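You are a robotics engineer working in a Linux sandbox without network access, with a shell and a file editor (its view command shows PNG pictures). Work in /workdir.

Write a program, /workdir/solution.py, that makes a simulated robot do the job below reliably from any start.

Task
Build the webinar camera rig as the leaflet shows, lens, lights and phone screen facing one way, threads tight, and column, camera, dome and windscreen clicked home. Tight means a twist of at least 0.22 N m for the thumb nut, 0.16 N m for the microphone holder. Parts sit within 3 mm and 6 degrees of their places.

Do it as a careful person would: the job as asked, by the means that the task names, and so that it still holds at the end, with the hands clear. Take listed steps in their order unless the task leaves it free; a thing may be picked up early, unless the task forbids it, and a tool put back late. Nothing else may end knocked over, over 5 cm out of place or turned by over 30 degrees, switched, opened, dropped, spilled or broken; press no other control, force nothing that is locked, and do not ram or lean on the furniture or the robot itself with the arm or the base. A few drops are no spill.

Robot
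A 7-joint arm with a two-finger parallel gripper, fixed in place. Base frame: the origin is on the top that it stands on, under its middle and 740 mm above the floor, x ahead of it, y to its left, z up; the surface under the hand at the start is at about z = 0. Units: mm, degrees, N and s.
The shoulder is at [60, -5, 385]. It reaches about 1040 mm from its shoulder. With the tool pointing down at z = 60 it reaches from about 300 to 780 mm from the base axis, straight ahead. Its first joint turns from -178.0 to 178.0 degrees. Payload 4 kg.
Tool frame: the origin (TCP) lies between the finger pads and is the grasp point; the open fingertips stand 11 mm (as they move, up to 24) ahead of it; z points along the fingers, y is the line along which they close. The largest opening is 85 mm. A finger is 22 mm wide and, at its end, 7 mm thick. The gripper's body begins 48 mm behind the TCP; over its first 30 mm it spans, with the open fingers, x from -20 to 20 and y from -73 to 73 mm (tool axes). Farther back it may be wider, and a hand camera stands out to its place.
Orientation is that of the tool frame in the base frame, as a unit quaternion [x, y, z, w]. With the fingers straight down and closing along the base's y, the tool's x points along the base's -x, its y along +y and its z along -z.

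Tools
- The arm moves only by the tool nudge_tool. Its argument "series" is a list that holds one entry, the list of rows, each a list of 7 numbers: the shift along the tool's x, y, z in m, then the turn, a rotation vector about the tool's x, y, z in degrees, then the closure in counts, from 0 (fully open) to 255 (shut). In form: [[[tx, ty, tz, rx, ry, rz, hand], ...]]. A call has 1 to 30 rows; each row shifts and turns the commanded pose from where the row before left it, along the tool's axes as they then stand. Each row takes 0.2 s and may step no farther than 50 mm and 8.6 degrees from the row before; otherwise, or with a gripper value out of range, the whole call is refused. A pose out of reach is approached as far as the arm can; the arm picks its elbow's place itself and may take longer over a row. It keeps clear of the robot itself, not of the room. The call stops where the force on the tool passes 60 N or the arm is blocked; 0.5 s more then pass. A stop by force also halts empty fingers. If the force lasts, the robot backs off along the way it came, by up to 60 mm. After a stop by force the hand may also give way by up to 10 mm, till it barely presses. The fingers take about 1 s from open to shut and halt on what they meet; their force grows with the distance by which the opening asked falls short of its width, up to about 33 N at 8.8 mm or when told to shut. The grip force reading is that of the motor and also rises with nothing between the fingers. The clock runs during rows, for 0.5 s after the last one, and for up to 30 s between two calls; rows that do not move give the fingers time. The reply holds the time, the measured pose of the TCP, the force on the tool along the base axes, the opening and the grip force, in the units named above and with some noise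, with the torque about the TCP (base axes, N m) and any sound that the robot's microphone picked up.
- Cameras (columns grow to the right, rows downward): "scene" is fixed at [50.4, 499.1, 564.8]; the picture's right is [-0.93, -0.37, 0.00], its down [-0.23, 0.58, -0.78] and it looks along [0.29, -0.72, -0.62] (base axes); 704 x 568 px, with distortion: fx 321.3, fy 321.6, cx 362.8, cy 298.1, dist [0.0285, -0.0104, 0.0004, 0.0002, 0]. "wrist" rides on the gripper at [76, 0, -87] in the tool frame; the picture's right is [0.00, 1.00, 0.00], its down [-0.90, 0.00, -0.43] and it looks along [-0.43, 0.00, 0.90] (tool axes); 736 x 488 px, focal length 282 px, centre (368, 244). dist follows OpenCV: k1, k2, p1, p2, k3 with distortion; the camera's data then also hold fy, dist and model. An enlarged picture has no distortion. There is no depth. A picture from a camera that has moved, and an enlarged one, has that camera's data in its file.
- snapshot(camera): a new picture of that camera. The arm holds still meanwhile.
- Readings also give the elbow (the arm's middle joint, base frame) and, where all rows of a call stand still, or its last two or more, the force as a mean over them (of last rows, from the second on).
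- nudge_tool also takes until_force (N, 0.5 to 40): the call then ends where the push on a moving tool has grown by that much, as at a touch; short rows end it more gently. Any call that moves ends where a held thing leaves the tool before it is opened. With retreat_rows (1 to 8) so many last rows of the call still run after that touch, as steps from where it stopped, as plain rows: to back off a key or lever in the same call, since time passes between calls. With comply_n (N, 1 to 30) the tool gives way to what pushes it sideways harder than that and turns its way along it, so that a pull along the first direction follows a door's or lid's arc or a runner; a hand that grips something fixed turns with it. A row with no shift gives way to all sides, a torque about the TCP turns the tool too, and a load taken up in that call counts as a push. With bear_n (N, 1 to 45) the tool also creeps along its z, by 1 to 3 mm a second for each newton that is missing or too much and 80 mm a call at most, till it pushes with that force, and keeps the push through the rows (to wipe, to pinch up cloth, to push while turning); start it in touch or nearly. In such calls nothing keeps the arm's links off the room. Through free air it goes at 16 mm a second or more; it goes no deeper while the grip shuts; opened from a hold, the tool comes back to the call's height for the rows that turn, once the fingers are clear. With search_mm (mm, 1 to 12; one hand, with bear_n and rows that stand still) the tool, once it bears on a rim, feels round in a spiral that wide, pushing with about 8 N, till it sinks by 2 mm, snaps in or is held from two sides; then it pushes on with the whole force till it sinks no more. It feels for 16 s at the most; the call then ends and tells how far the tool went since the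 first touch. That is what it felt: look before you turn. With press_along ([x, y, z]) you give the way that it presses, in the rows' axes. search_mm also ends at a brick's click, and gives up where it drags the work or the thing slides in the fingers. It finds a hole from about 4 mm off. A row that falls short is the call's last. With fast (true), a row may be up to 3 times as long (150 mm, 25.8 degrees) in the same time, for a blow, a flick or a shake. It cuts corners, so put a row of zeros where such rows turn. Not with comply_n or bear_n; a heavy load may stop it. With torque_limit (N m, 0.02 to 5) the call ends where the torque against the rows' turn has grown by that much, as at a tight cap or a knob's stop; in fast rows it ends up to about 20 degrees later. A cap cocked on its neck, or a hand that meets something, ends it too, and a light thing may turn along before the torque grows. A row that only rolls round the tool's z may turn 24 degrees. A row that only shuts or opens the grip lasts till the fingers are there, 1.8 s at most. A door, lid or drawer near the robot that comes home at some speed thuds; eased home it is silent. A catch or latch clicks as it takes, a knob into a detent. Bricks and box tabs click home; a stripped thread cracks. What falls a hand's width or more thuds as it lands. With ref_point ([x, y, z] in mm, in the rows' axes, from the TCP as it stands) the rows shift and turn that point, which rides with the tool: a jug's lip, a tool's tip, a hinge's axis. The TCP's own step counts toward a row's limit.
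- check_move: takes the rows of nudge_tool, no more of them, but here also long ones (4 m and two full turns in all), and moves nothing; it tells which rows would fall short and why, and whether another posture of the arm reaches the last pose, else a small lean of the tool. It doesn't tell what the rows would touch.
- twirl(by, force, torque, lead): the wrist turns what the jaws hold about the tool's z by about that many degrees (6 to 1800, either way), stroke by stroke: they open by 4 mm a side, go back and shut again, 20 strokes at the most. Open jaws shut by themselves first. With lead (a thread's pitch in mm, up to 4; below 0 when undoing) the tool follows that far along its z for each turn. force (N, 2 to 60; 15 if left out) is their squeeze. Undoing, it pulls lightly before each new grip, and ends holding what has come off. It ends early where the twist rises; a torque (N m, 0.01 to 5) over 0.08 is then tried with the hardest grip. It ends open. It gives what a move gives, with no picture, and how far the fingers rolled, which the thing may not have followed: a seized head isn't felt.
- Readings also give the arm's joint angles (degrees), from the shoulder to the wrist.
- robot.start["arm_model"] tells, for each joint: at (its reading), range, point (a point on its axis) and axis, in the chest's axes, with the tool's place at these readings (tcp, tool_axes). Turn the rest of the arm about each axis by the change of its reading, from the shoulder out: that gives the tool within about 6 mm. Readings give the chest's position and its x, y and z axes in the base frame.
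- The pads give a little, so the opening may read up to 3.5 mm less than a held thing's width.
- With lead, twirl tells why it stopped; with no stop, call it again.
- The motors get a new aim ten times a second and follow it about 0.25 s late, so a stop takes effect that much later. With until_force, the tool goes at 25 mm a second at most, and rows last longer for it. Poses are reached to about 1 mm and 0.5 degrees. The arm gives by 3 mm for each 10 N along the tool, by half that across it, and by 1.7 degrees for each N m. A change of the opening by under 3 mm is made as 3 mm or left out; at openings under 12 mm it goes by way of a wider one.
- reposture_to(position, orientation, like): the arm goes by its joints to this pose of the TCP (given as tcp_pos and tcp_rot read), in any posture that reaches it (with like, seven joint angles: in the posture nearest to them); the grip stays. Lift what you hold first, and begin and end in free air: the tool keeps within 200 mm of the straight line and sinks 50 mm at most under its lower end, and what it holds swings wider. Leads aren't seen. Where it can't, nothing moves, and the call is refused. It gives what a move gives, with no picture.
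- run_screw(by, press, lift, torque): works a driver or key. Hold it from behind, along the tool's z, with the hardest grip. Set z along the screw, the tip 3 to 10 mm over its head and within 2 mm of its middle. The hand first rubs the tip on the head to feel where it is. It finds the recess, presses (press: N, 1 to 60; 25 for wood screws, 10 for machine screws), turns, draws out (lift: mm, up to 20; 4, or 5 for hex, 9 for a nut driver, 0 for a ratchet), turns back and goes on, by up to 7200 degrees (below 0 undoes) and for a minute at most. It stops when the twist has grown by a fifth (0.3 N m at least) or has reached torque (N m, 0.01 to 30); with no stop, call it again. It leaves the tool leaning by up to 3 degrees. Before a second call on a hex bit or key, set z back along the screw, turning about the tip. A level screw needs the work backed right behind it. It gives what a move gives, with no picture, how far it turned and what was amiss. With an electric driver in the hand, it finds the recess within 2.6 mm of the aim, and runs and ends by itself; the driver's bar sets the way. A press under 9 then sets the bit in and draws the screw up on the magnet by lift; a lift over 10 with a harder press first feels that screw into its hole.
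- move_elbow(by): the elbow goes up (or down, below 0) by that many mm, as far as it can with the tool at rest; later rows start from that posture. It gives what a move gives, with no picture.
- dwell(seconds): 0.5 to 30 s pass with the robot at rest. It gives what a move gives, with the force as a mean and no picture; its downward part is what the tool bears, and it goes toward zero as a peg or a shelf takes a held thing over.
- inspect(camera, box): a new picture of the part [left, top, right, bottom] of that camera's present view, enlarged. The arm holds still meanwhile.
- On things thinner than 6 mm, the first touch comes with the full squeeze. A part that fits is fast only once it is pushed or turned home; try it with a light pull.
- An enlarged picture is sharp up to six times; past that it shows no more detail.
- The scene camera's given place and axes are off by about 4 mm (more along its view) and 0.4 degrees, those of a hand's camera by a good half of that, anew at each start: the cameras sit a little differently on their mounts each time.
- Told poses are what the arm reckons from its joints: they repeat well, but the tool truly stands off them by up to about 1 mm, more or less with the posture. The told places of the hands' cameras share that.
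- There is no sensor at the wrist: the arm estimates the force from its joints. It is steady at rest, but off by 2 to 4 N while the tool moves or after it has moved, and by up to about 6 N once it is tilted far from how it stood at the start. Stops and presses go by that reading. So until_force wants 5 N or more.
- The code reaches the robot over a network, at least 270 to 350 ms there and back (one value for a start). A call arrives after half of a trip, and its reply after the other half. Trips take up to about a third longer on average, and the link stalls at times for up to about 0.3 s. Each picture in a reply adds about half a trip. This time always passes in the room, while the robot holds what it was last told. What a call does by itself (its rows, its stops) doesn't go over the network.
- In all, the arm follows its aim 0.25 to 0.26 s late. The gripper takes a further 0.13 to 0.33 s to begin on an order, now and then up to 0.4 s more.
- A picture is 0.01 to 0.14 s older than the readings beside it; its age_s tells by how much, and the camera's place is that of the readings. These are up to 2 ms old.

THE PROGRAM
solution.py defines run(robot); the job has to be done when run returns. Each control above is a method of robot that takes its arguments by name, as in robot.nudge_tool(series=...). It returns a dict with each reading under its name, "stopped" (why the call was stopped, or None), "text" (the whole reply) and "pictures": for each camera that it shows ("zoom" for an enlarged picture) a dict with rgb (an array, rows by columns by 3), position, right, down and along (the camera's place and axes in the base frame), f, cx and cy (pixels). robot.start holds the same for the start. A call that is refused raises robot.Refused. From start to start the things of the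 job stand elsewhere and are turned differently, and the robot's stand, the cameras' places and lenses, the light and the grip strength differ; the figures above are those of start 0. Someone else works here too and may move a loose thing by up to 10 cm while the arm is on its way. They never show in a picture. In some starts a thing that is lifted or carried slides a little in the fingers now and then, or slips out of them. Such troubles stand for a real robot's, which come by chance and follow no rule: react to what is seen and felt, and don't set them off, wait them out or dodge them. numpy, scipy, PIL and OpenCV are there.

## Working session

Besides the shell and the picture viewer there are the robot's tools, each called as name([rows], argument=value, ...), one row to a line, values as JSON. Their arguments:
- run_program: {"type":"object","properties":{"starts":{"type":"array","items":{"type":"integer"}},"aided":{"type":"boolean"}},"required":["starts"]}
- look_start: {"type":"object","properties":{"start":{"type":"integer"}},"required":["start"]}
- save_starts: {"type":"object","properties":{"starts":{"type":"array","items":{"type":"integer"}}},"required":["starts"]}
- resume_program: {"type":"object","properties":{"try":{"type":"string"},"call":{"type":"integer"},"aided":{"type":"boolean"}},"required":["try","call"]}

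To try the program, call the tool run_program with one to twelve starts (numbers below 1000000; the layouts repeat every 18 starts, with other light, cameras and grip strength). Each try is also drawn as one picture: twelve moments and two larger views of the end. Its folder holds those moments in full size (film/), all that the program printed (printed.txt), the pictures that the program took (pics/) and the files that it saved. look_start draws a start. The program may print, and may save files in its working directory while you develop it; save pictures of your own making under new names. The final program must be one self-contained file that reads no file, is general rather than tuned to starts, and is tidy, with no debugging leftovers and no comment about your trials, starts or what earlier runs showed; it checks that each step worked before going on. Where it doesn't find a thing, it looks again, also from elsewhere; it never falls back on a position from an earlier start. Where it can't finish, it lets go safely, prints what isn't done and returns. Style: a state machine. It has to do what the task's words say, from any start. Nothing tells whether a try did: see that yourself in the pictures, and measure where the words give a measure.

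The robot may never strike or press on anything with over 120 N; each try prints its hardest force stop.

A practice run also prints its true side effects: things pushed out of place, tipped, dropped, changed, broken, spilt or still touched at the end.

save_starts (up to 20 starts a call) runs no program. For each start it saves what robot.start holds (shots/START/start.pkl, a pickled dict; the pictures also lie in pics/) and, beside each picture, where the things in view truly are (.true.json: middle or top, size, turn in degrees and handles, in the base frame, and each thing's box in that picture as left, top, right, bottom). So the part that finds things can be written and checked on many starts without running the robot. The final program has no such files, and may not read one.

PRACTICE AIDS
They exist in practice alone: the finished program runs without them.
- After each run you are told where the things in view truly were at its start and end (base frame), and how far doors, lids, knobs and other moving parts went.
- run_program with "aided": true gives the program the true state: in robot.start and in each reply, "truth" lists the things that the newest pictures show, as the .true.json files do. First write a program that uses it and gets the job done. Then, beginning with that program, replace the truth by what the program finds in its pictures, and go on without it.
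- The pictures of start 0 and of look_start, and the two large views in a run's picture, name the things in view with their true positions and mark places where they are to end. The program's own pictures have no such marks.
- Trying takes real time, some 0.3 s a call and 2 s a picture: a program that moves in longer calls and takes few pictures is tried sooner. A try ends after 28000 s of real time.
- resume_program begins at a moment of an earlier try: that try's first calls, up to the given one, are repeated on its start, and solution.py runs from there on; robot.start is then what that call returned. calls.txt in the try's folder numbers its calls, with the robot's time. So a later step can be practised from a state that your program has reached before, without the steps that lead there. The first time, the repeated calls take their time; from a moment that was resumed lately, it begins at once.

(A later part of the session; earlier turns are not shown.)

View /workdir/tmp/sc0.jpg

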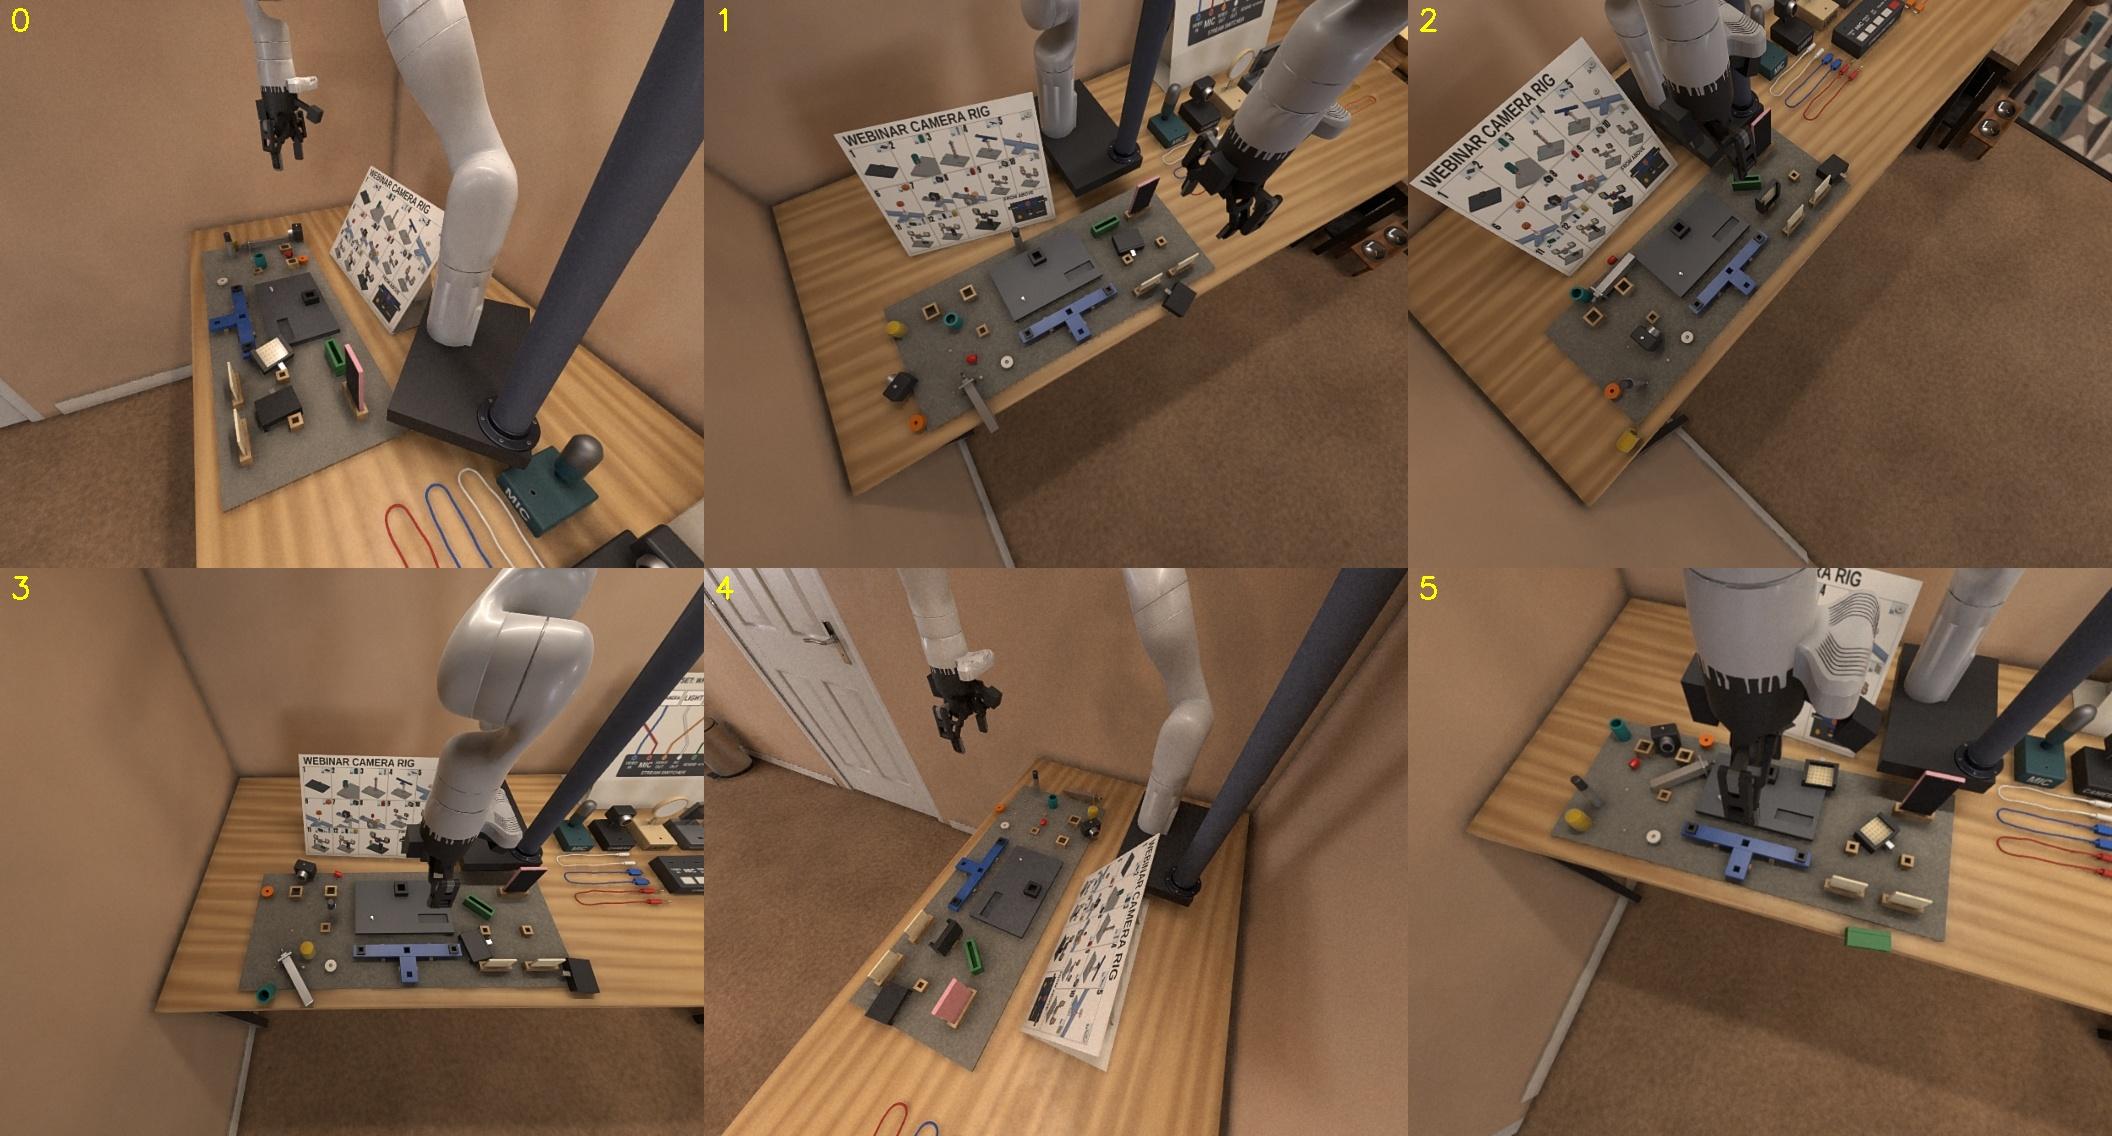

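View /workdir/tmp/wr0.jpg

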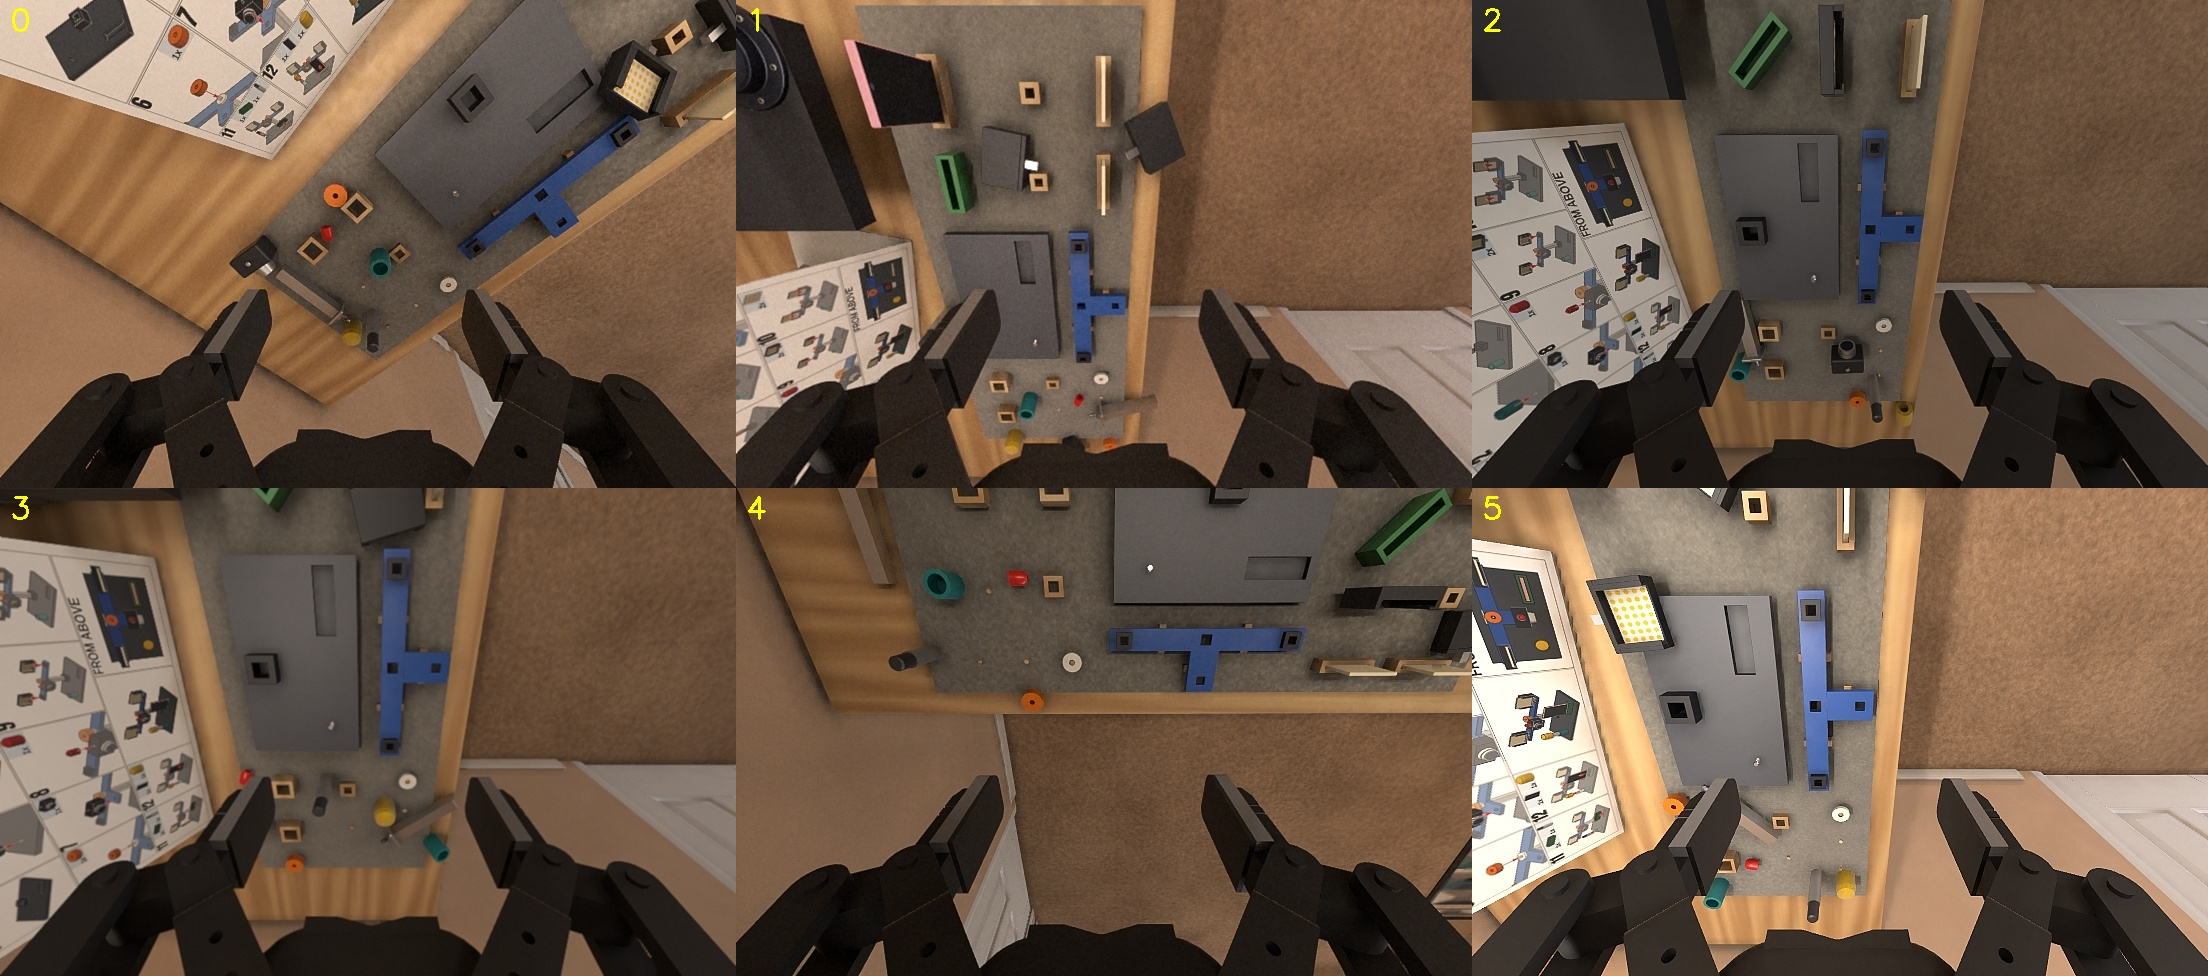

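View /workdir/tmp/sc1.jpg

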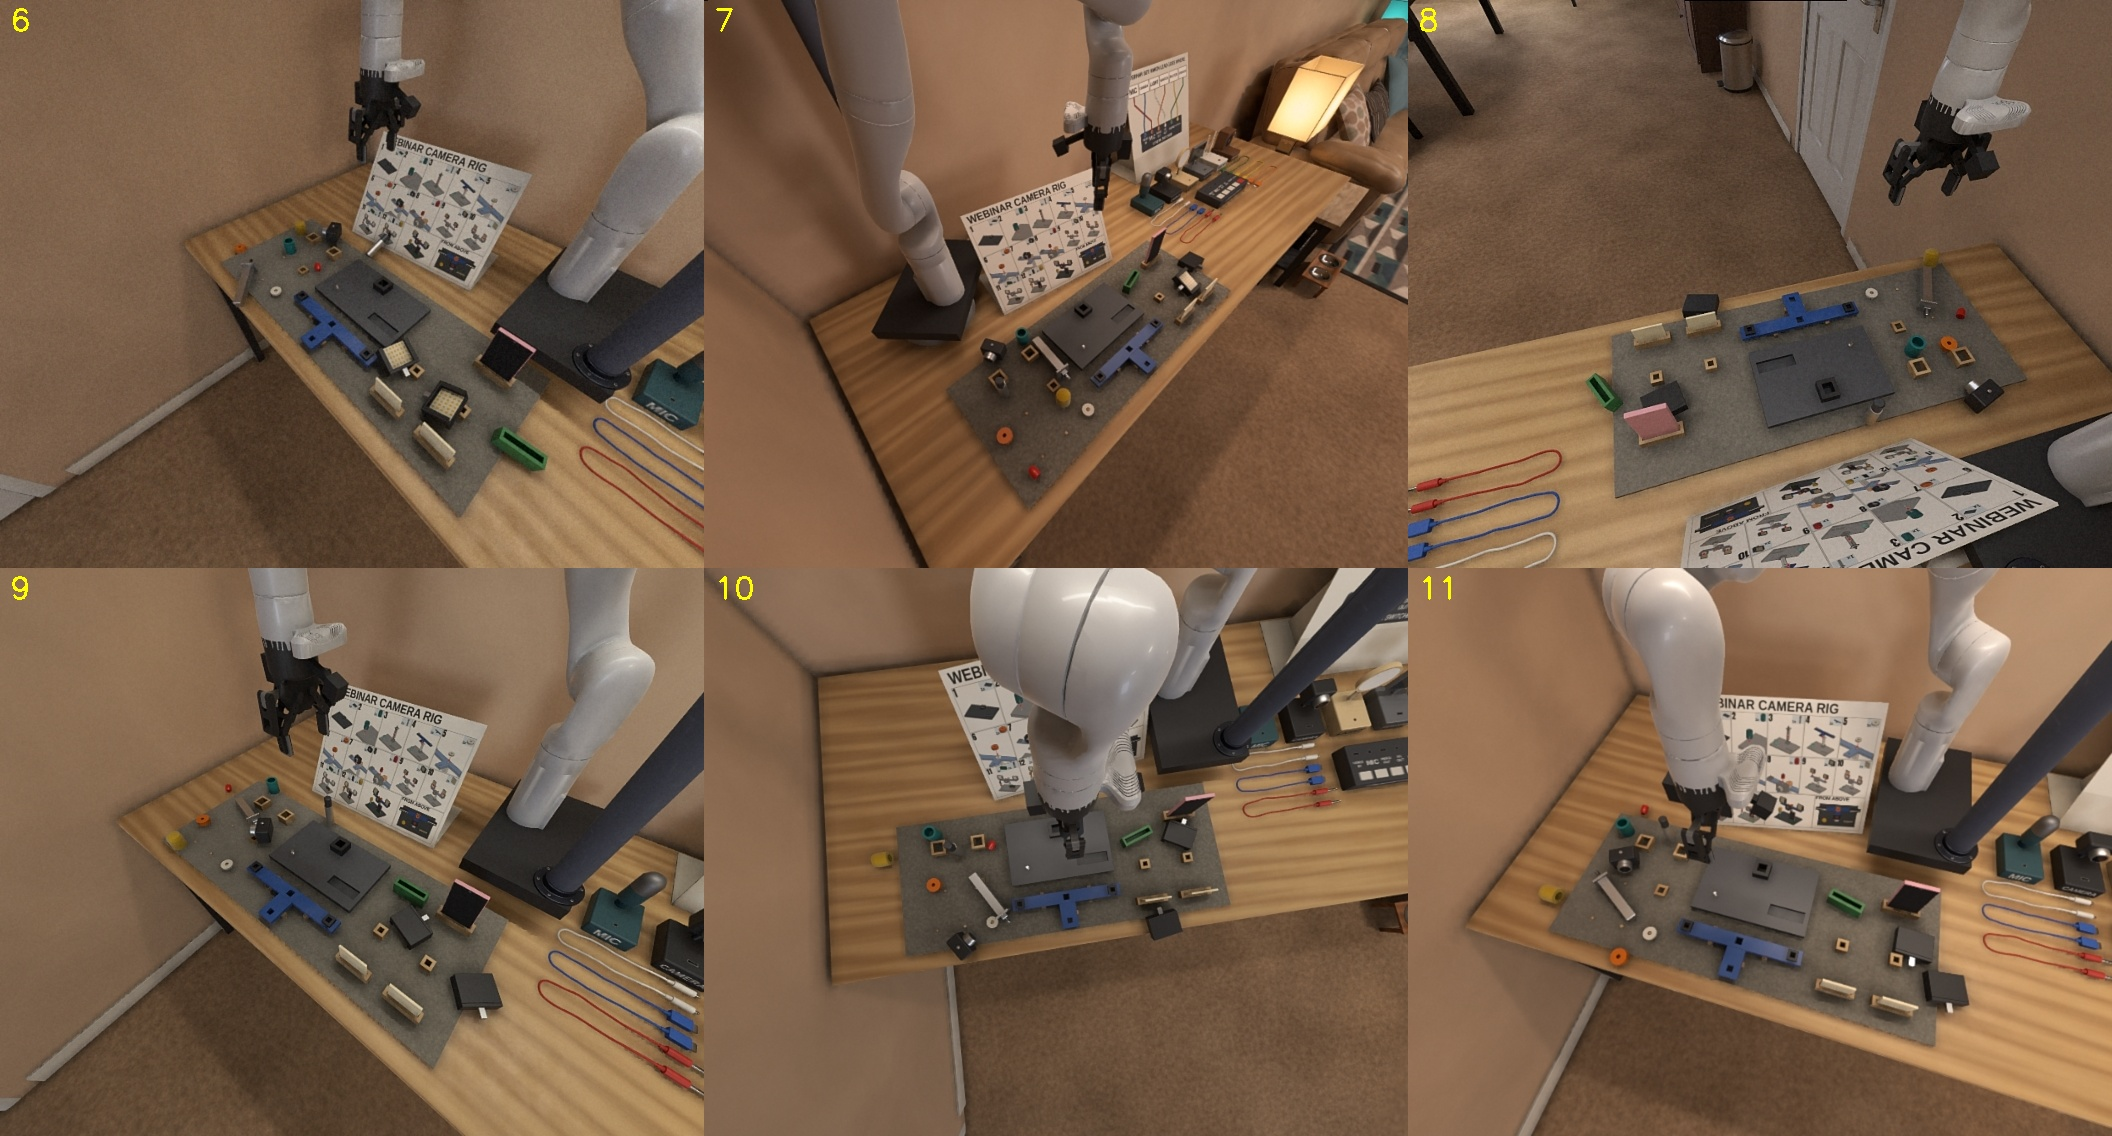

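View /workdir/tmp/sc2.jpg

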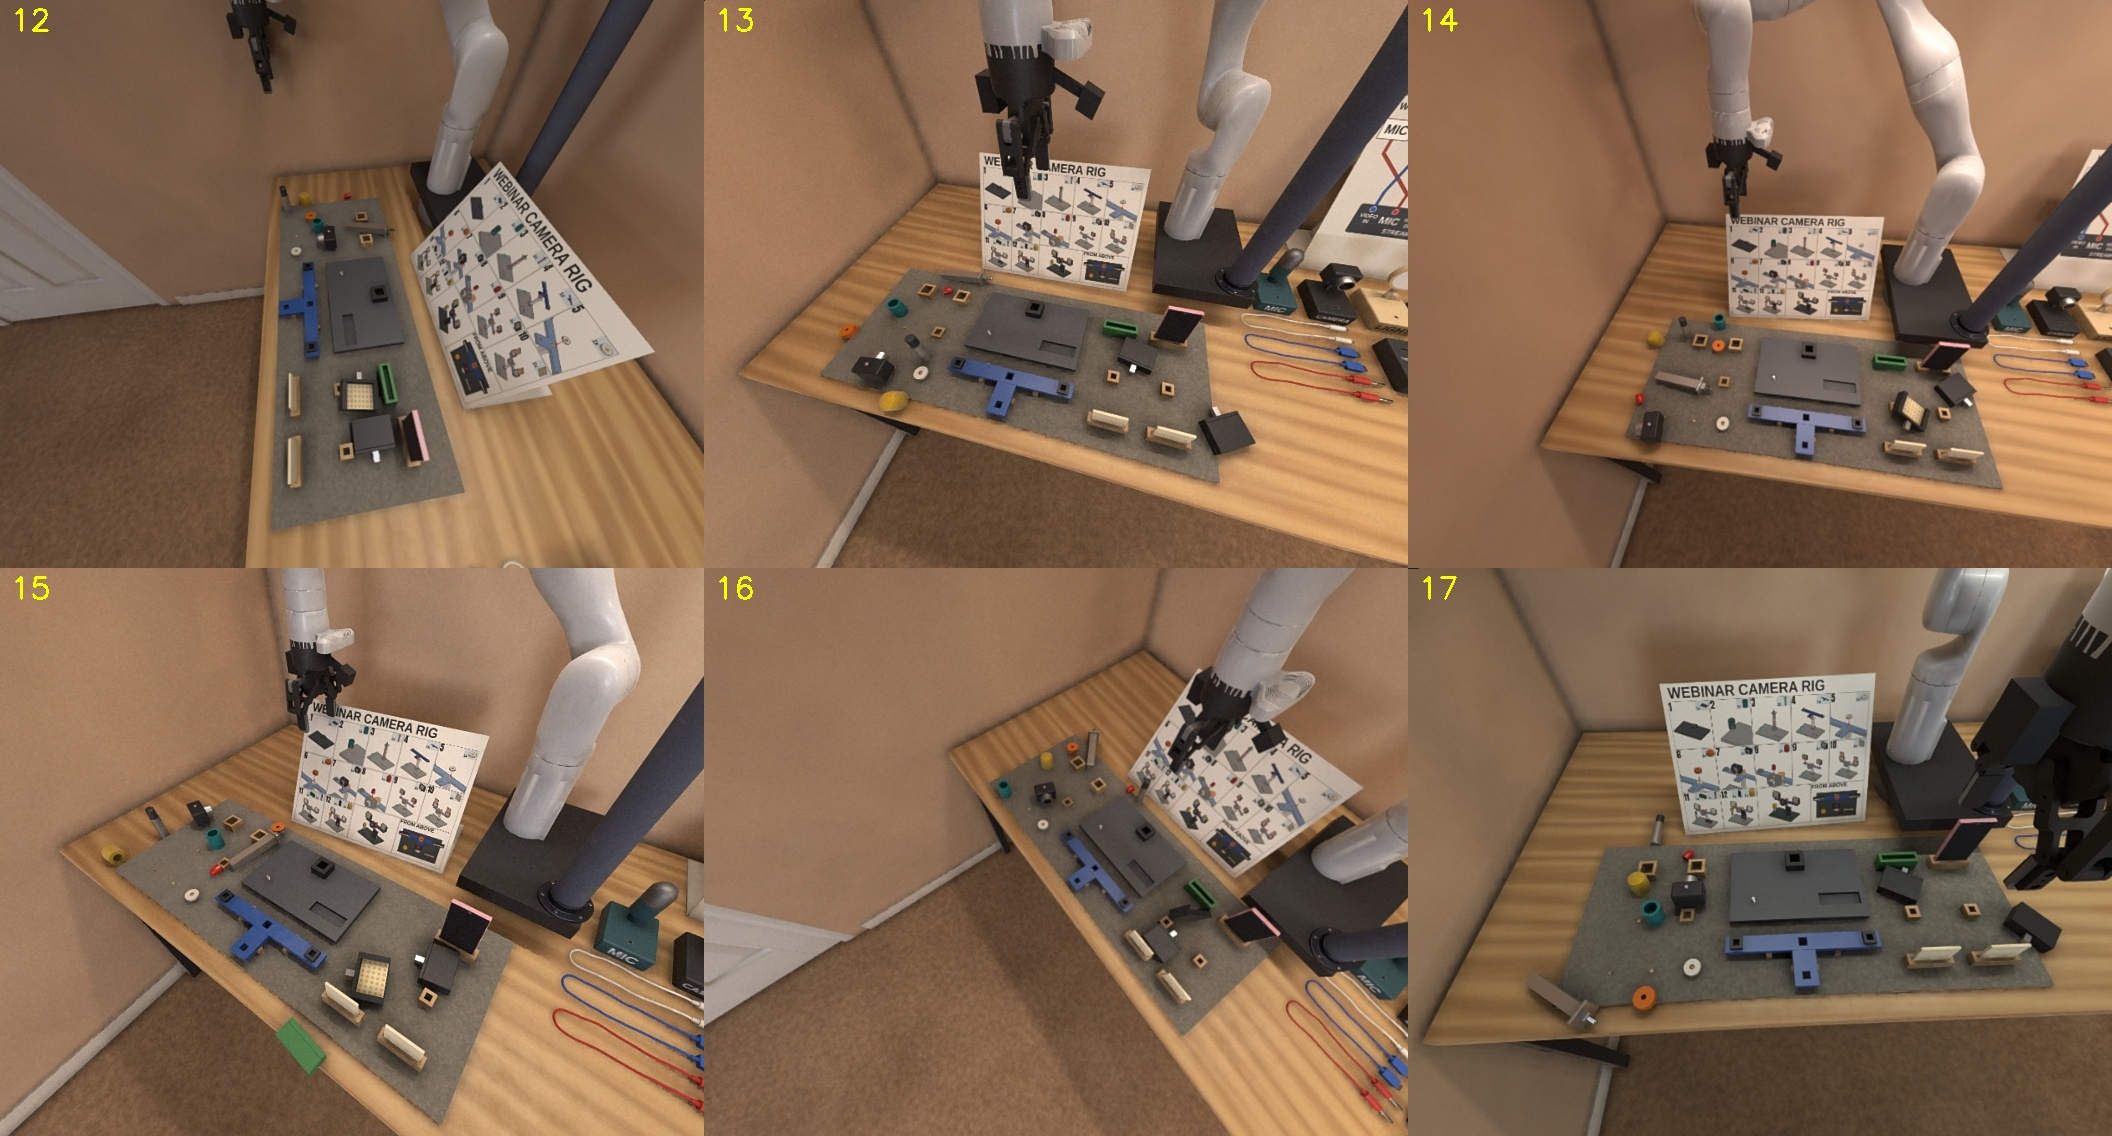

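```bash
cd /workdir; cat > tmp/tr.py <<'E'
import json, numpy as np, collections
T=collections.defaultdict(list)
for s in range(18):
    a=json.load(open(f'shots/{s}/pics/000_scene.true.json'))['things']
    cb=[t for t in a if t['name']=='crossbar'][0]
    y=np.radians(cb['yaw']); R=np.array([[np.cos(y),np.sin(y)],[-np.sin(y),np.cos(y)]])
    o=np.array(cb['centre'][:2])
    print(s,'cb',cb['centre'],cb['yaw'],'robot at',(R@(-o)).round(),len(a))
    for t in a:
        p=R@(np.array(t['centre'][:2])-o)
        T[t['name']].append(f"{s}:({p[0]:.0f},{p[1]:.0f},{t['centre'][2]:.0f}) y{(t['yaw']-cb['yaw']+180)%360-180:.0f} t{t['tilt']} r{np.hypot(*t['centre'][:2]):.0f}")
for k,v in T.items():
    print('==',k); print(' | '.join(v if k not in('crossbar','diffuser','thick washer') else v[:6]))
E
python3 tmp/tr.py
```

```text
0 cb [564.0, 82.0, 29.0] 135.0 robot at [341. 457.] 16
1 cb [290.0, 507.0, 29.0] 180.0 robot at [290. 507.] 16
2 cb [290.0, 457.0, 29.0] 180.0 robot at [290. 457.] 16
3 cb [290.0, 457.0, 29.0] 180.0 robot at [290. 457.] 16
4 cb [507.0, 310.0, 29.0] 90.0 robot at [-310.  507.] 16
5 cb [340.0, 457.0, 29.0] 180.0 robot at [340. 457.] 16
6 cb [390.0, 457.0, 29.0] 180.0 robot at [390. 457.] 16
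7 cb [578.0, -139.0, 29.0] 45.0 robot at [-310.  507.] 16
8 cb [507.0, 310.0, 29.0] 90.0 robot at [-310.  507.] 16
9 cb [390.0, 507.0, 29.0] 180.0 robot at [390. 507.] 16
10 cb [390.0, 507.0, 29.0] -180.0 robot at [390. 507.] 16
11 cb [340.0, 507.0, 29.0] 180.0 robot at [340. 507.] 16
12 cb [507.0, 310.0, 29.0] 90.0 robot at [-310.  507.] 15
13 cb [390.0, 507.0, 29.0] -180.0 robot at [390. 507.] 16
14 cb [340.0, 457.0, 29.0] 180.0 robot at [340. 457.] 16
15 cb [390.0, 507.0, 29.0] -180.0 robot at [390. 507.] 16
16 cb [390.0, 457.0, 29.0] 180.0 robot at [390. 457.] 16
17 cb [340.0, 457.0, 29.0] 180.0 robot at [340. 457.] 16
== crossbar
0:(0,0,29) y0 t0 r570 | 1:(0,0,29) y0 t0 r584 | 2:(0,0,29) y0 t0 r541 | 3:(0,0,29) y0 t0 r541 | 4:(0,0,29) y0 t0 r594 | 5:(0,0,29) y0 t0 r570
== thick washer
0:(-190,-3,19) y0 t0 r702 | 1:(-190,-3,19) y0 t0 r700 | 2:(-190,-3,19) y0 t0 r665 | 3:(-190,-3,19) y0 t0 r665 | 4:(-190,-3,19) y0 t0 r524 | 5:(-190,-3,19) y0 t0 r702
== video light
0:(161,77,28) y110 t65 r420 | 0:(272,58,20) y97 t90 r405 | 1:(262,-70,17) y27 t100 r578 | 1:(239,117,20) y168 t90 r393 | 2:(210,82,46) y0 t0 r383 | 2:(406,6,20) y177 t95 r466 | 3:(184,44,20) y-76 t90 r426 | 3:(399,-29,20) y85 t98 r498 | 4:(210,82,46) y0 t0 r672 | 4:(377,33,20) y-174 t90 r835 | 5:(109,236,36) y-175 t90 r320 | 5:(259,124,20) y54 t90 r343 | 6:(171,71,29) y75 t72 r444 | 6:(283,63,27) y-84 t65 r408 | 7:(415,93,19) y-179 t93 r835 | 7:(304,57,33) y-90 t90 r762 | 8:(209,-66,18) y-18 t101 r773 | 8:(309,147,20) y13 t90 r716 | 9:(418,86,17) y-140 t91 r422 | 9:(257,136,20) y-22 t90 r394 | 10:(228,-66,18) y9 t101 r595 | 10:(316,150,20) y-30 t90 r365 | 11:(421,46,18) y-170 t92 r468 | 11:(352,115,20) y178 t90 r392 | 12:(221,119,31) y-97 t90 r658 | 12:(308,134,20) y-90 t90 r722 | 13:(421,36,19) y28 t94 r472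 | 13:(254,136,20) y168 t90 r395 | 14:(237,66,33) y-25 t90 r404 | 14:(367,139,20) y-146 t90 r319 | 15:(217,51,33) y-69 t90 r488 | 15:(304,140,20) y100 t90 r377 | 16:(225,128,42) y-125 t27 r368 | 16:(239,48,20) y-3 t90 r436 | 17:(208,150,20) y-29 t90 r334 | 17:(410,40,20) y131 t97 r423
== diffuser
0:(211,-8,41) y0 t0 r483 | 0:(321,-8,41) y0 t0 r466 | 1:(210,-8,41) y0 t0 r521 | 1:(320,-8,41) y0 t0 r516 | 2:(210,-8,41) y0 t0 r472 | 2:(320,-8,41) y0 t0 r466
== pencil microphone
0:(-328,38,52) y47 t0 r789 | 1:(-23,266,52) y-77 t0 r395 | 2:(-337,9,52) y107 t0 r771 | 3:(-190,133,52) y111 t0 r579 | 4:(-396,11,52) y25 t0 r503 | 5:(-341,43,52) y62 t0 r797 | 6:(-133,318,25) y-55 t69 r541 | 7:(-310,165,52) y-2 t0 r342 | 8:(-62,270,52) y61 t0 r343 | 9:(-97,270,52) y169 t0 r542 | 10:(-251,186,52) y-49 t0 r717 | 11:(-247,236,52) y119 t0 r647 | 12:(-381,-25,52) y156 t0 r537 | 13:(-204,37,52) y2 t0 r757 | 14:(-343,222,52) y162 t0 r722 | 15:(-424,83,44) y59 t0 r918 | 16:(-96,276,52) y-152 t0 r519 | 17:(-302,321,11) y-180 t90 r656
== phone cradle
0:(211,197,25) y0 t0 r291 | 1:(210,197,25) y0 t0 r320 | 2:(217,165,25) y-45 t0 r301 | 3:(209,149,25) y138 t0 r318 | 4:(218,156,25) y-132 t0 r634 | 5:(271,-88,12) y-172 t90 r549 | 6:(422,95,23) y-168 t9 r363 | 7:(193,179,25) y16 t0 r601 | 8:(420,87,23) y-61 t13 r842 | 9:(210,197,25) y0 t0 r358 | 10:(200,154,25) y-162 t0 r401 | 11:(200,176,25) y165 t0 r359 | 12:(216,179,25) y0 t0 r620 | 13:(210,197,25) y0 t0 r358 | 14:(210,197,25) y0 t0 r291 | 15:(190,-90,12) y-8 t90 r630 | 16:(210,197,25) y0 t0 r316 | 17:(210,197,25) y0 t0 r291
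== pink phone
0:(321,197,75) y0 t0 r261 | 1:(320,197,75) y0 t0 r311 | 2:(320,197,75) y0 t0 r262 | 3:(320,197,75) y0 t0 r262 | 4:(320,197,75) y0 t0 r702 | 5:(320,197,75) y0 t0 r261 | 6:(320,197,75) y0 t0 r269 | 7:(320,197,75) y0 t0 r702 | 8:(320,197,75) y0 t0 r702 | 9:(320,197,75) y0 t0 r318 | 10:(320,197,75) y0 t0 r318 | 11:(320,197,75) y0 t0 r311 | 12:(320,197,75) y0 t0 r702 | 13:(320,197,75) y0 t0 r318 | 14:(320,197,75) y0 t0 r261 | 15:(320,197,75) y0 t0 r318 | 16:(320,197,75) y0 t0 r269 | 17:(320,197,75) y0 t0 r261
== square column
0:(-364,141,23) y94 t86 r773 | 1:(-284,-49,19) y-90 t81 r799 | 2:(-203,240,23) y6 t86 r539 | 3:(-275,-24,22) y-56 t85 r742 | 4:(-439,176,15) y-179 t86 r355 | 5:(-186,157,23) y-141 t86 r606 | 6:(-276,-43,21) y-78 t81 r833 | 7:(-167,153,23) y85 t86 r382 | 8:(-315,28,24) y-119 t87 r479 | 9:(-297,148,23) y164 t86 r775 | 10:(-184,54,27) y-60 t91 r731 | 11:(-305,57,23) y-32 t86 r786 | 12:(-247,223,23) y-109 t86 r291 | 13:(-223,272,23) y-177 t86 r657 | 14:(-309,81,23) y172 t86 r750 | 15:(-175,173,23) y-99 t86 r656 | 16:(-326,279,18) y-42 t90 r738 | 17:(-387,-45,21) y-180 t84 r883
== thumb nut
0:(-208,236,17) y4 t0 r591 | 1:(-422,-23,10) y-88 t9 r888 | 2:(-388,40,17) y-158 t0 r796 | 3:(-382,205,17) y-44 t0 r718 | 4:(-256,-63,10) y-53 t9 r573 | 5:(-169,260,17) y111 t0 r546 | 6:(-421,18,10) y125 t9 r922 | 7:(-367,84,17) y136 t0 r427 | 8:(-289,168,17) y-113 t0 r340 | 9:(-371,53,17) y127 t0 r886 | 10:(-321,110,17) y-111 t0 r814 | 11:(-231,-63,10) y125 t9 r807 | 12:(-329,46,17) y101 t0 r461 | 13:(-421,52,10) y3 t9 r930 | 14:(-247,193,17) y-31 t0 r644 | 15:(-188,252,17) y-92 t0 r632 | 16:(-359,226,17) y-43 t0 r784 | 17:(-260,-49,17) y131 t0 r785
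== small camera
0:(-366,255,36) y-11 t0 r735 | 1:(-426,71,28) y-151 t0 r838 | 2:(-245,62,36) y92 t0 r665 | 3:(-280,265,36) y-17 t0 r601 | 4:(-275,272,36) y142 t0 r238 | 5:(-252,229,36) y27 t0 r634 | 6:(-268,251,36) y-59 t0 r689 | 7:(-271,267,36) y-60 t0 r244 | 8:(-285,283,28) y18 t0 r225 | 9:(-197,117,36) y-49 t3 r705 | 10:(-257,-42,36) y124 t0 r849 | 11:(-315,138,36) y29 t0 r752 | 12:(-210,89,37) y0 t0 r430 | 13:(-279,-15,36) y-174 t0 r849 | 14:(-348,-35,36) y-77 t0 r846 | 15:(-379,174,36) y160 t0 r838 | 16:(-257,54,36) y67 t0 r762 | 17:(-206,139,36) y-178 t0 r632
== signal dome
0:(-264,204,17) y143 t90 r656 | 1:(-261,46,17) y-110 t90 r718 | 2:(-175,287,9) y179 t90 r495 | 3:(-182,265,17) y66 t90 r510 | 4:(-255,107,17) y89 t90 r404 | 5:(-308,159,17) y-13 t90 r713 | 6:(-188,133,17) y61 t90 r663 | 7:(-363,-13,17) y4 t90 r523 | 8:(-364,102,17) y138 t90 r409 | 9:(-451,189,9) y-127 t90 r899 | 10:(-170,190,17) y150 t90 r643 | 11:(-354,300,9) y10 t90 r724 | 12:(-432,173,9) y-173 t90 r356 | 13:(-251,218,17) y-58 t90 r703 | 14:(-405,30,17) y31 t90 r859 | 15:(-207,70,17) y-1 t90 r740 | 16:(-136,271,17) y-8 t90 r558 | 17:(-223,240,17) y-36 t90 r603
== microphone holder
0:(-238,112,28) y-29 t0 r674 | 1:(-260,150,28) y40 t0 r656 | 2:(-282,263,28) y87 t0 r604 | 3:(-334,-64,25) y94 t23 r813 | 4:(-349,99,28) y-26 t0 r410 | 5:(-372,230,28) y79 t0 r747 | 6:(-310,124,28) y148 t0 r775 | 7:(-183,255,28) y153 t0 r282 | 8:(-213,158,28) y46 t0 r362 | 9:(-329,269,28) y-21 t0 r757 | 10:(-310,238,28) y-86 t0 r750 | 11:(-362,226,28) y-86 t0 r756 | 12:(-274,66,28) y106 t0 r442 | 13:(-337,131,28) y114 t0 r818 | 14:(-260,268,28) y-164 t0 r629 | 15:(-278,132,28) y145 t0 r766 | 16:(-346,-28,28) y-91 t0 r881 | 17:(-269,98,28) y-176 t0 r707
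== foam windscreen
0:(-375,44,29) y85 t0 r826 | 1:(-389,200,29) y78 t0 r745 | 2:(-441,-63,18) y-91 t87 r897 | 3:(-249,34,29) y-95 t0 r685 | 4:(-356,246,29) y-19 t0 r265 | 5:(-352,-12,29) y-7 t0 r836 | 6:(-367,203,29) y-142 t0 r798 | 7:(-216,56,29) y102 t0 r461 | 8:(-381,-65,25) y-174 t20 r576 | 9:(-352,-35,29) y-117 t0 r919 | 10:(-447,195,18) y-86 t89 r893 | 11:(-446,23,18) y88 t89 r923 | 12:(-409,31,29) y104 t0 r486 | 13:(-208,-68,25) y168 t17 r830 | 14:(-428,195,24) y159 t16 r811 | 15:(-446,-30,18) y88 t88 r994 | 16:(-363,131,29) y175 t0 r821 | 17:(-310,167,29) y97 t0 r712
== rig leaflet
0:(-33,437,133) y2 t0 r374 | 6:(-65,449,133) y6 t0 r455 | 7:(52,425,133) y-9 t0 r371 | 13:(2,426,133) y1 t0 r396 | 14:(-41,421,133) y5 t0 r383 | 15:(-1,429,133) y8 t0 r399 | 16:(22,406,133) y1 t0 r372
== rig parts board
1:(-0,112,15) y0 t0 r490 | 4:(-0,112,15) y0 t0 r502 | 5:(-0,112,15) y0 t0 r484 | 17:(-0,112,15) y0 t0 r484
== rig base
2:(-0,157,26) y0 t0 r417 | 3:(-0,157,26) y0 t0 r417 | 8:(-0,157,26) y0 t0 r468 | 9:(-0,157,26) y0 t0 r524 | 10:(0,157,26) y0 t0 r524 | 11:(-0,157,26) y0 t0 r488
```

```bash
cd /workdir; python3 -c "
import json
for s in (1,2):
  for c in ('scene','wrist'):
    for t in json.load(open(f'shots/{s}/pics/000_{c}.true.json'))['things']:
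        if t['name'].startswith('rig') : print(s,c,t)
"
mkdir -p dev; cat > dev/base0.py <<'E'
import numpy as np, cv2, time, pickle, os, sys
from scipy.spatial.transform import Rotation as Rot

def pose_of(r):
    return np.array(r['tcp_pos'],float), Rot.from_quat(r['tcp_rot']).as_matrix()

class Arm:
    def __init__(s, robot):
        s.r=robot; s.last=robot.start; s.hand=0
        s.p,s.R=pose_of(robot.start)
    def upd(s,r):
        s.last=r; s.p,s.R=pose_of(r); return r
    def rows(s,p,R,step=45,astep=8.0,p0=None,R0=None):
        p0=s.p if p0 is None else p0; R0=s.R if R0 is None else R0
        rv=Rot.from_matrix(R0.T@R).as_rotvec(degrees=True)
        n=int(max(1,np.ceil(np.linalg.norm(p-p0)/step),np.ceil(np.linalg.norm(rv)/astep)))
        out=[];Rc=R0
        for i in range(n):
            d=Rc.T@((p-p0)/n)/1000
            out.append([*map(float,d),*map(float,rv/n),s.hand])
            Rc=Rc@Rot.from_rotvec(rv/n,degrees=True).as_matrix()
        return out
    def go(s,p,R,**kw):
        rows=s.rows(np.array(p,float),R)
        for i in range(0,len(rows),30):
            s.upd(s.r.nudge_tool(series=[rows[i:i+30]],**kw))
        return s.last
def down(yaw):
    # tool x points along yaw
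    c,sn=np.cos(np.radians(yaw)),np.sin(np.radians(yaw))
    x=np.array([c,sn,0]);z=np.array([0,0,-1.]);return np.stack([x,np.cross(z,x),z],1)
E
cat dev/base0.py > solution.py; cat >> solution.py <<'E'
def run(robot):
    print(os.getcwd(), os.listdir('.'), sys.path, os.path.exists('/workdir/dev'))
    print([m for m in dir(robot) if not m.startswith('_')])
    a=Arm(robot)
    print(robot.start.get('truth'))
    t=time.time()
    # leaflet at about (390,80,133), facing +y
    R=down(90)@Rot.from_rotvec([0,0,0]).as_matrix()
    r=a.go([390,330,330],R); print(r['text'], r.keys(), time.time()-t)
    # tilt so that camera looks at -y
    R=Rot.from_rotvec([-35,0,0],degrees=True).as_matrix()@down(90)
    r=a.go([390,300,200],R); print(r['text'], time.time()-t)
    r=robot.snapshot(camera='wrist'); print(r['text'],time.time()-t)
    for box in ([184,0,368,122],[368,0,552,122],[184,122,368,244],[368,122,552,244]):
        r=robot.inspect(camera='wrist',box=box); print(r['text'],time.time()-t, {k:(v if k!='rgb' else v.shape) for k,v in r['pictures']['zoom'].items()})
    r=robot.inspect(camera='scene',box=[260,140,450,300])
E
```

```text
1 scene {'name': 'rig parts board', 'centre': [290.0, 395.0, 15.0], 'size': [820.0, 330.0, 30.0], 'yaw': 180.0, 'tilt': 0, 'foot_top_z': [0.0, 30.0], 'box': [178, 186, 513, 432]}
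1 wrist {'name': 'rig parts board', 'centre': [290.0, 395.0, 15.0], 'size': [820.0, 330.0, 30.0], 'yaw': 180.0, 'tilt': 0, 'foot_top_z': [0.0, 30.0], 'box': [119, 5, 406, 439]}
2 scene {'name': 'rig base', 'centre': [290.0, 300.0, 26.0], 'size': [260.0, 160.0, 36.0], 'yaw': 180.0, 'tilt': 0, 'foot_top_z': [8.0, 44.0], 'box': [227, 189, 342, 298]}
2 wrist {'name': 'rig base', 'centre': [290.0, 300.0, 26.0], 'size': [260.0, 160.0, 36.0], 'yaw': 180.0, 'tilt': 0, 'foot_top_z': [8.0, 44.0], 'box': [242, 134, 367, 300]}
```

run_program(starts=[13], aided=true)

```text
start 13: the program ran to its end; ended at 8 s after 8 calls; force stops 0; side effects: none; picture: runs/002_start13/film.png
truly, at the start (base frame, mm): crossbar middle [390.0, 507.0, 29.0], turned -180.0 degrees; thick washer middle [580.0, 510.0, 19.0], turned -180.0 degrees; video light middle [-31.0, 471.0, 19.0], turned -152.0 degrees; diffuser middle [180.0, 515.0, 41.0], turned -180.0 degrees; video light middle [136.0, 371.0, 20.0], turned -12.0 degrees; diffuser middle [70.0, 515.0, 41.0], turned -180.0 degrees; pencil microphone middle [594.0, 470.0, 52.0], turned -178.0 degrees; phone cradle middle [180.0, 310.0, 25.0], turned -180.0 degrees; pink phone middle [70.0, 310.0, 75.0], turned -180.0 degrees; square column middle [613.0, 235.0, 23.0], turned 3.0 degrees; thumb nut middle [811.0, 455.0, 10.0], turned -177.0 degrees; small camera middle [669.0, 522.0, 36.0], turned 6.0 degrees; signal dome middle [641.0, 289.0, 17.0], turned 122.0 degrees; microphone holder middle [727.0, 376.0, 28.0], turned -66.0 degrees; foam windscreen middle [598.0, 575.0, 25.0], turned -12.0 degrees; rig leaflet middle [388.0, 81.0, 133.0], turned -179.0 degrees
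truly, at the end (base frame, mm): crossbar middle [390.0, 507.0, 29.0], turned -180.0 degrees; thick washer middle [580.0, 510.0, 19.0], turned -180.0 degrees; video light middle [-31.0, 471.0, 19.0], turned -152.0 degrees; diffuser middle [180.0, 515.0, 41.0], turned -180.0 degrees; video light middle [136.0, 371.0, 20.0], turned -12.0 degrees; diffuser middle [70.0, 515.0, 41.0], turned -180.0 degrees; pencil microphone middle [594.0, 470.0, 52.0], turned -178.0 degrees; phone cradle middle [180.0, 310.0, 25.0], turned -180.0 degrees; pink phone middle [70.0, 310.0, 75.0], turned -180.0 degrees; square column middle [613.0, 235.0, 23.0], turned 3.0 degrees; thumb nut middle [811.0, 455.0, 10.0], turned -177.0 degrees; small camera middle [669.0, 522.0, 36.0], turned 6.0 degrees; signal dome middle [641.0, 289.0, 17.0], turned 122.0 degrees; microphone holder middle [727.0, 376.0, 28.0], turned -66.0 degrees; foam windscreen middle [598.0, 575.0, 25.0], turned -12.0 degrees; rig base middle [390.0, 350.0, 26.0], turned -180.0 degrees
e': [388.0, 81.0, 133.0], 'size': [420.0, 193.0, 265.0], 'yaw': -179.0, 'tilt': 0, 'foot_top_z': [0.0, 265.0]}]
time_s: 3.2
tcp_pos: [389.9, 329.7, 330.1]
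tcp_rot: [0.708, 0.706, 0.0, 0.001]
ft_force: [0.5, -1.8, 2.0]
torque: [0.31, 0.23, -0.02]
opening: 85.1
gripper_force: 0.0
joint angles: [49.8, 25.0, 7.2, 88.8, -3.1, 66.4, 47.9]
elbow: [179.0, 133.0, 766.0]
joints allow a turn about the tool's z of: [280.0, -190.0]
chest position: [0.0, 0.0, 384.7]
chest axes: [[1.0, 0.0, 0.0], [0.0, 1.0, 0.0], [0.0, 0.0, 1.0]] dict_keys(['stopped', 'text', 'time_s', 'tcp_pos', 'tcp_rot', 'ft_force', 'torque', 'opening', 'gripper_force', 'joint angles', 'elbow', "joints allow a turn about the tool's z of", 'chest position', 'chest axes', 'truth', 'pictures']) 1.9126291275024414
time_s: 5.0
tcp_pos: [390.5, 300.7, 199.9]
tcp_rot: [0.674, 0.675, -0.213, 0.21]
ft_force: [2.0, 1.7, -0.3]
torque: [-0.27, 0.43, -0.23]
opening: 85.1
gripper_force: 0.1
joint angles: [62.2, 52.2, 13.5, 75.7, 10.3, 81.1, 34.9]
elbow: [220.1, 291.9, 642.0]
joints allow a turn about the tool's z of: [270.0, -170.0]
chest position: [0.0, 0.0, 384.7]
chest axes: [[1.0, 0.0, 0.0], [0.0, 1.0, 0.0], [0.0, 0.0, 1.0]] 3.369596481323242
taken 4.8142735958099365
4.00 times; it has an f, cx and cy of its own 6.30904746055603 {'position': array([390.9, 413.1, 227.6]), 'right': array([ 1.    ,  0.0017, -0.006 ]), 'down': array([ 0.0061, -0.496 ,  0.8683]), 'along': array([-0.0015, -0.8683, -0.496 ]), 'f': 1128.2, 'cx': 736.0, 'cy': 976.0, 'age_s': 0.025, 'rgb': (488, 736, 3)}
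4.00 times; it has an f, cx and cy of its own 7.3947248458862305 {'position': array([390.9, 413.2, 227.7]), 'right': array([ 1.    ,  0.0018, -0.0055]), 'down': array([ 0.0056, -0.4961,  0.8683]), 'along': array([-0.0012, -0.8683, -0.4961]), 'f': 1128.2, 'cx': 0.0, 'cy': 976.0, 'age_s': 0.034, 'rgb': (488, 736, 3)}
4.00 times; it has an f, cx and cy of its own 8.430553913116455 {'position': array([390.9, 413.2, 227.6]), 'right': array([ 1.    ,  0.0018, -0.0055]), 'down': array([ 0.0057, -0.4961,  0.8683]), 'along': array([-0.0012, -0.8683, -0.4961]), 'f': 1128.2, 'cx': 736.0, 'cy': 488.0, 'age_s': 0.036, 'rgb': (488, 736, 3)}
4.00 times; it has an f, cx and cy of its own 9.446177244186401 {'position': array([390.9, 413.1, 227.6]), 'right': array([ 1.    ,  0.0018, -0.0055]), 'down': array([ 0.0057, -0.496 ,  0.8684]), 'along': array([-0.0012, -0.8684, -0.496 ]), 'f': 1128.2, 'cx': 0.0, 'cy': 488.0, 'age_s': 0.025, 'rgb': (488, 736, 3)}
```

```bash
cd /workdir; ls -R runs | head -60; head -c 900 runs/002_start13/printed.txt; cat runs/002_start13/calls.txt | cut -c1-200
```

```text
runs:
002_start13

runs/002_start13:
calls.txt
film
film.png
pics
printed.txt
solution.py

runs/002_start13/film:
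00_0s.png
01_0s.png
02_0s.png
03_5s.png
04_5s.png
05_5s.png
06_5s.png
07_5s.png
08_5s.png
09_8s.png
10_8s.png
11_8s.png

runs/002_start13/pics:
000_scene.json
000_scene.png
000_wrist.json
000_wrist.png
003_wrist.json
003_wrist.png
005_zoom.json
005_zoom.png
006_zoom.json
006_zoom.png
007_zoom.json
007_zoom.png
008_zoom.json
008_zoom.png
009_zoom.json
009_zoom.png
['Refused', 'start']
[{'name': 'crossbar', 'centre': [390.0, 507.0, 29.0], 'size': [270.0, 90.0, 18.0], 'yaw': -180.0, 'tilt': 0, 'foot_top_z': [20.0, 38.0]}, {'name': 'thick washer', 'centre': [580.0, 510.0, 19.0], 'size': [28.0, 28.0, 5.0], 'yaw': -180.0, 'tilt': 0, 'foot_top_z': [16.0, 21.0]}, {'name': 'video light', 'centre': [-31.0, 471.0, 19.0], 'size': [74.0, 24.0, 73.0], 'yaw': -152.0, 'tilt': 94, 'foot_top_z': [0.0, 31 3.2 s nudge_tool
2 5.0 s nudge_tool
3 5.3 s snapshot
4 5.8 s inspect
5 6.3 s inspect
6 6.8 s inspect
7 7.3 s inspect
8 7.7 s inspect
```

```bash
cd /workdir/runs/002_start13/pics; python3 -c "
import cv2,numpy as np
a=[cv2.imread(f'00{i}_zoom.png') for i in (5,6,7,8)]
cv2.imwrite('/workdir/tmp/a.jpg',np.vstack([np.hstack(a[:2]),np.hstack(a[2:])]),[1,92])"
```

```text
(no output)
```

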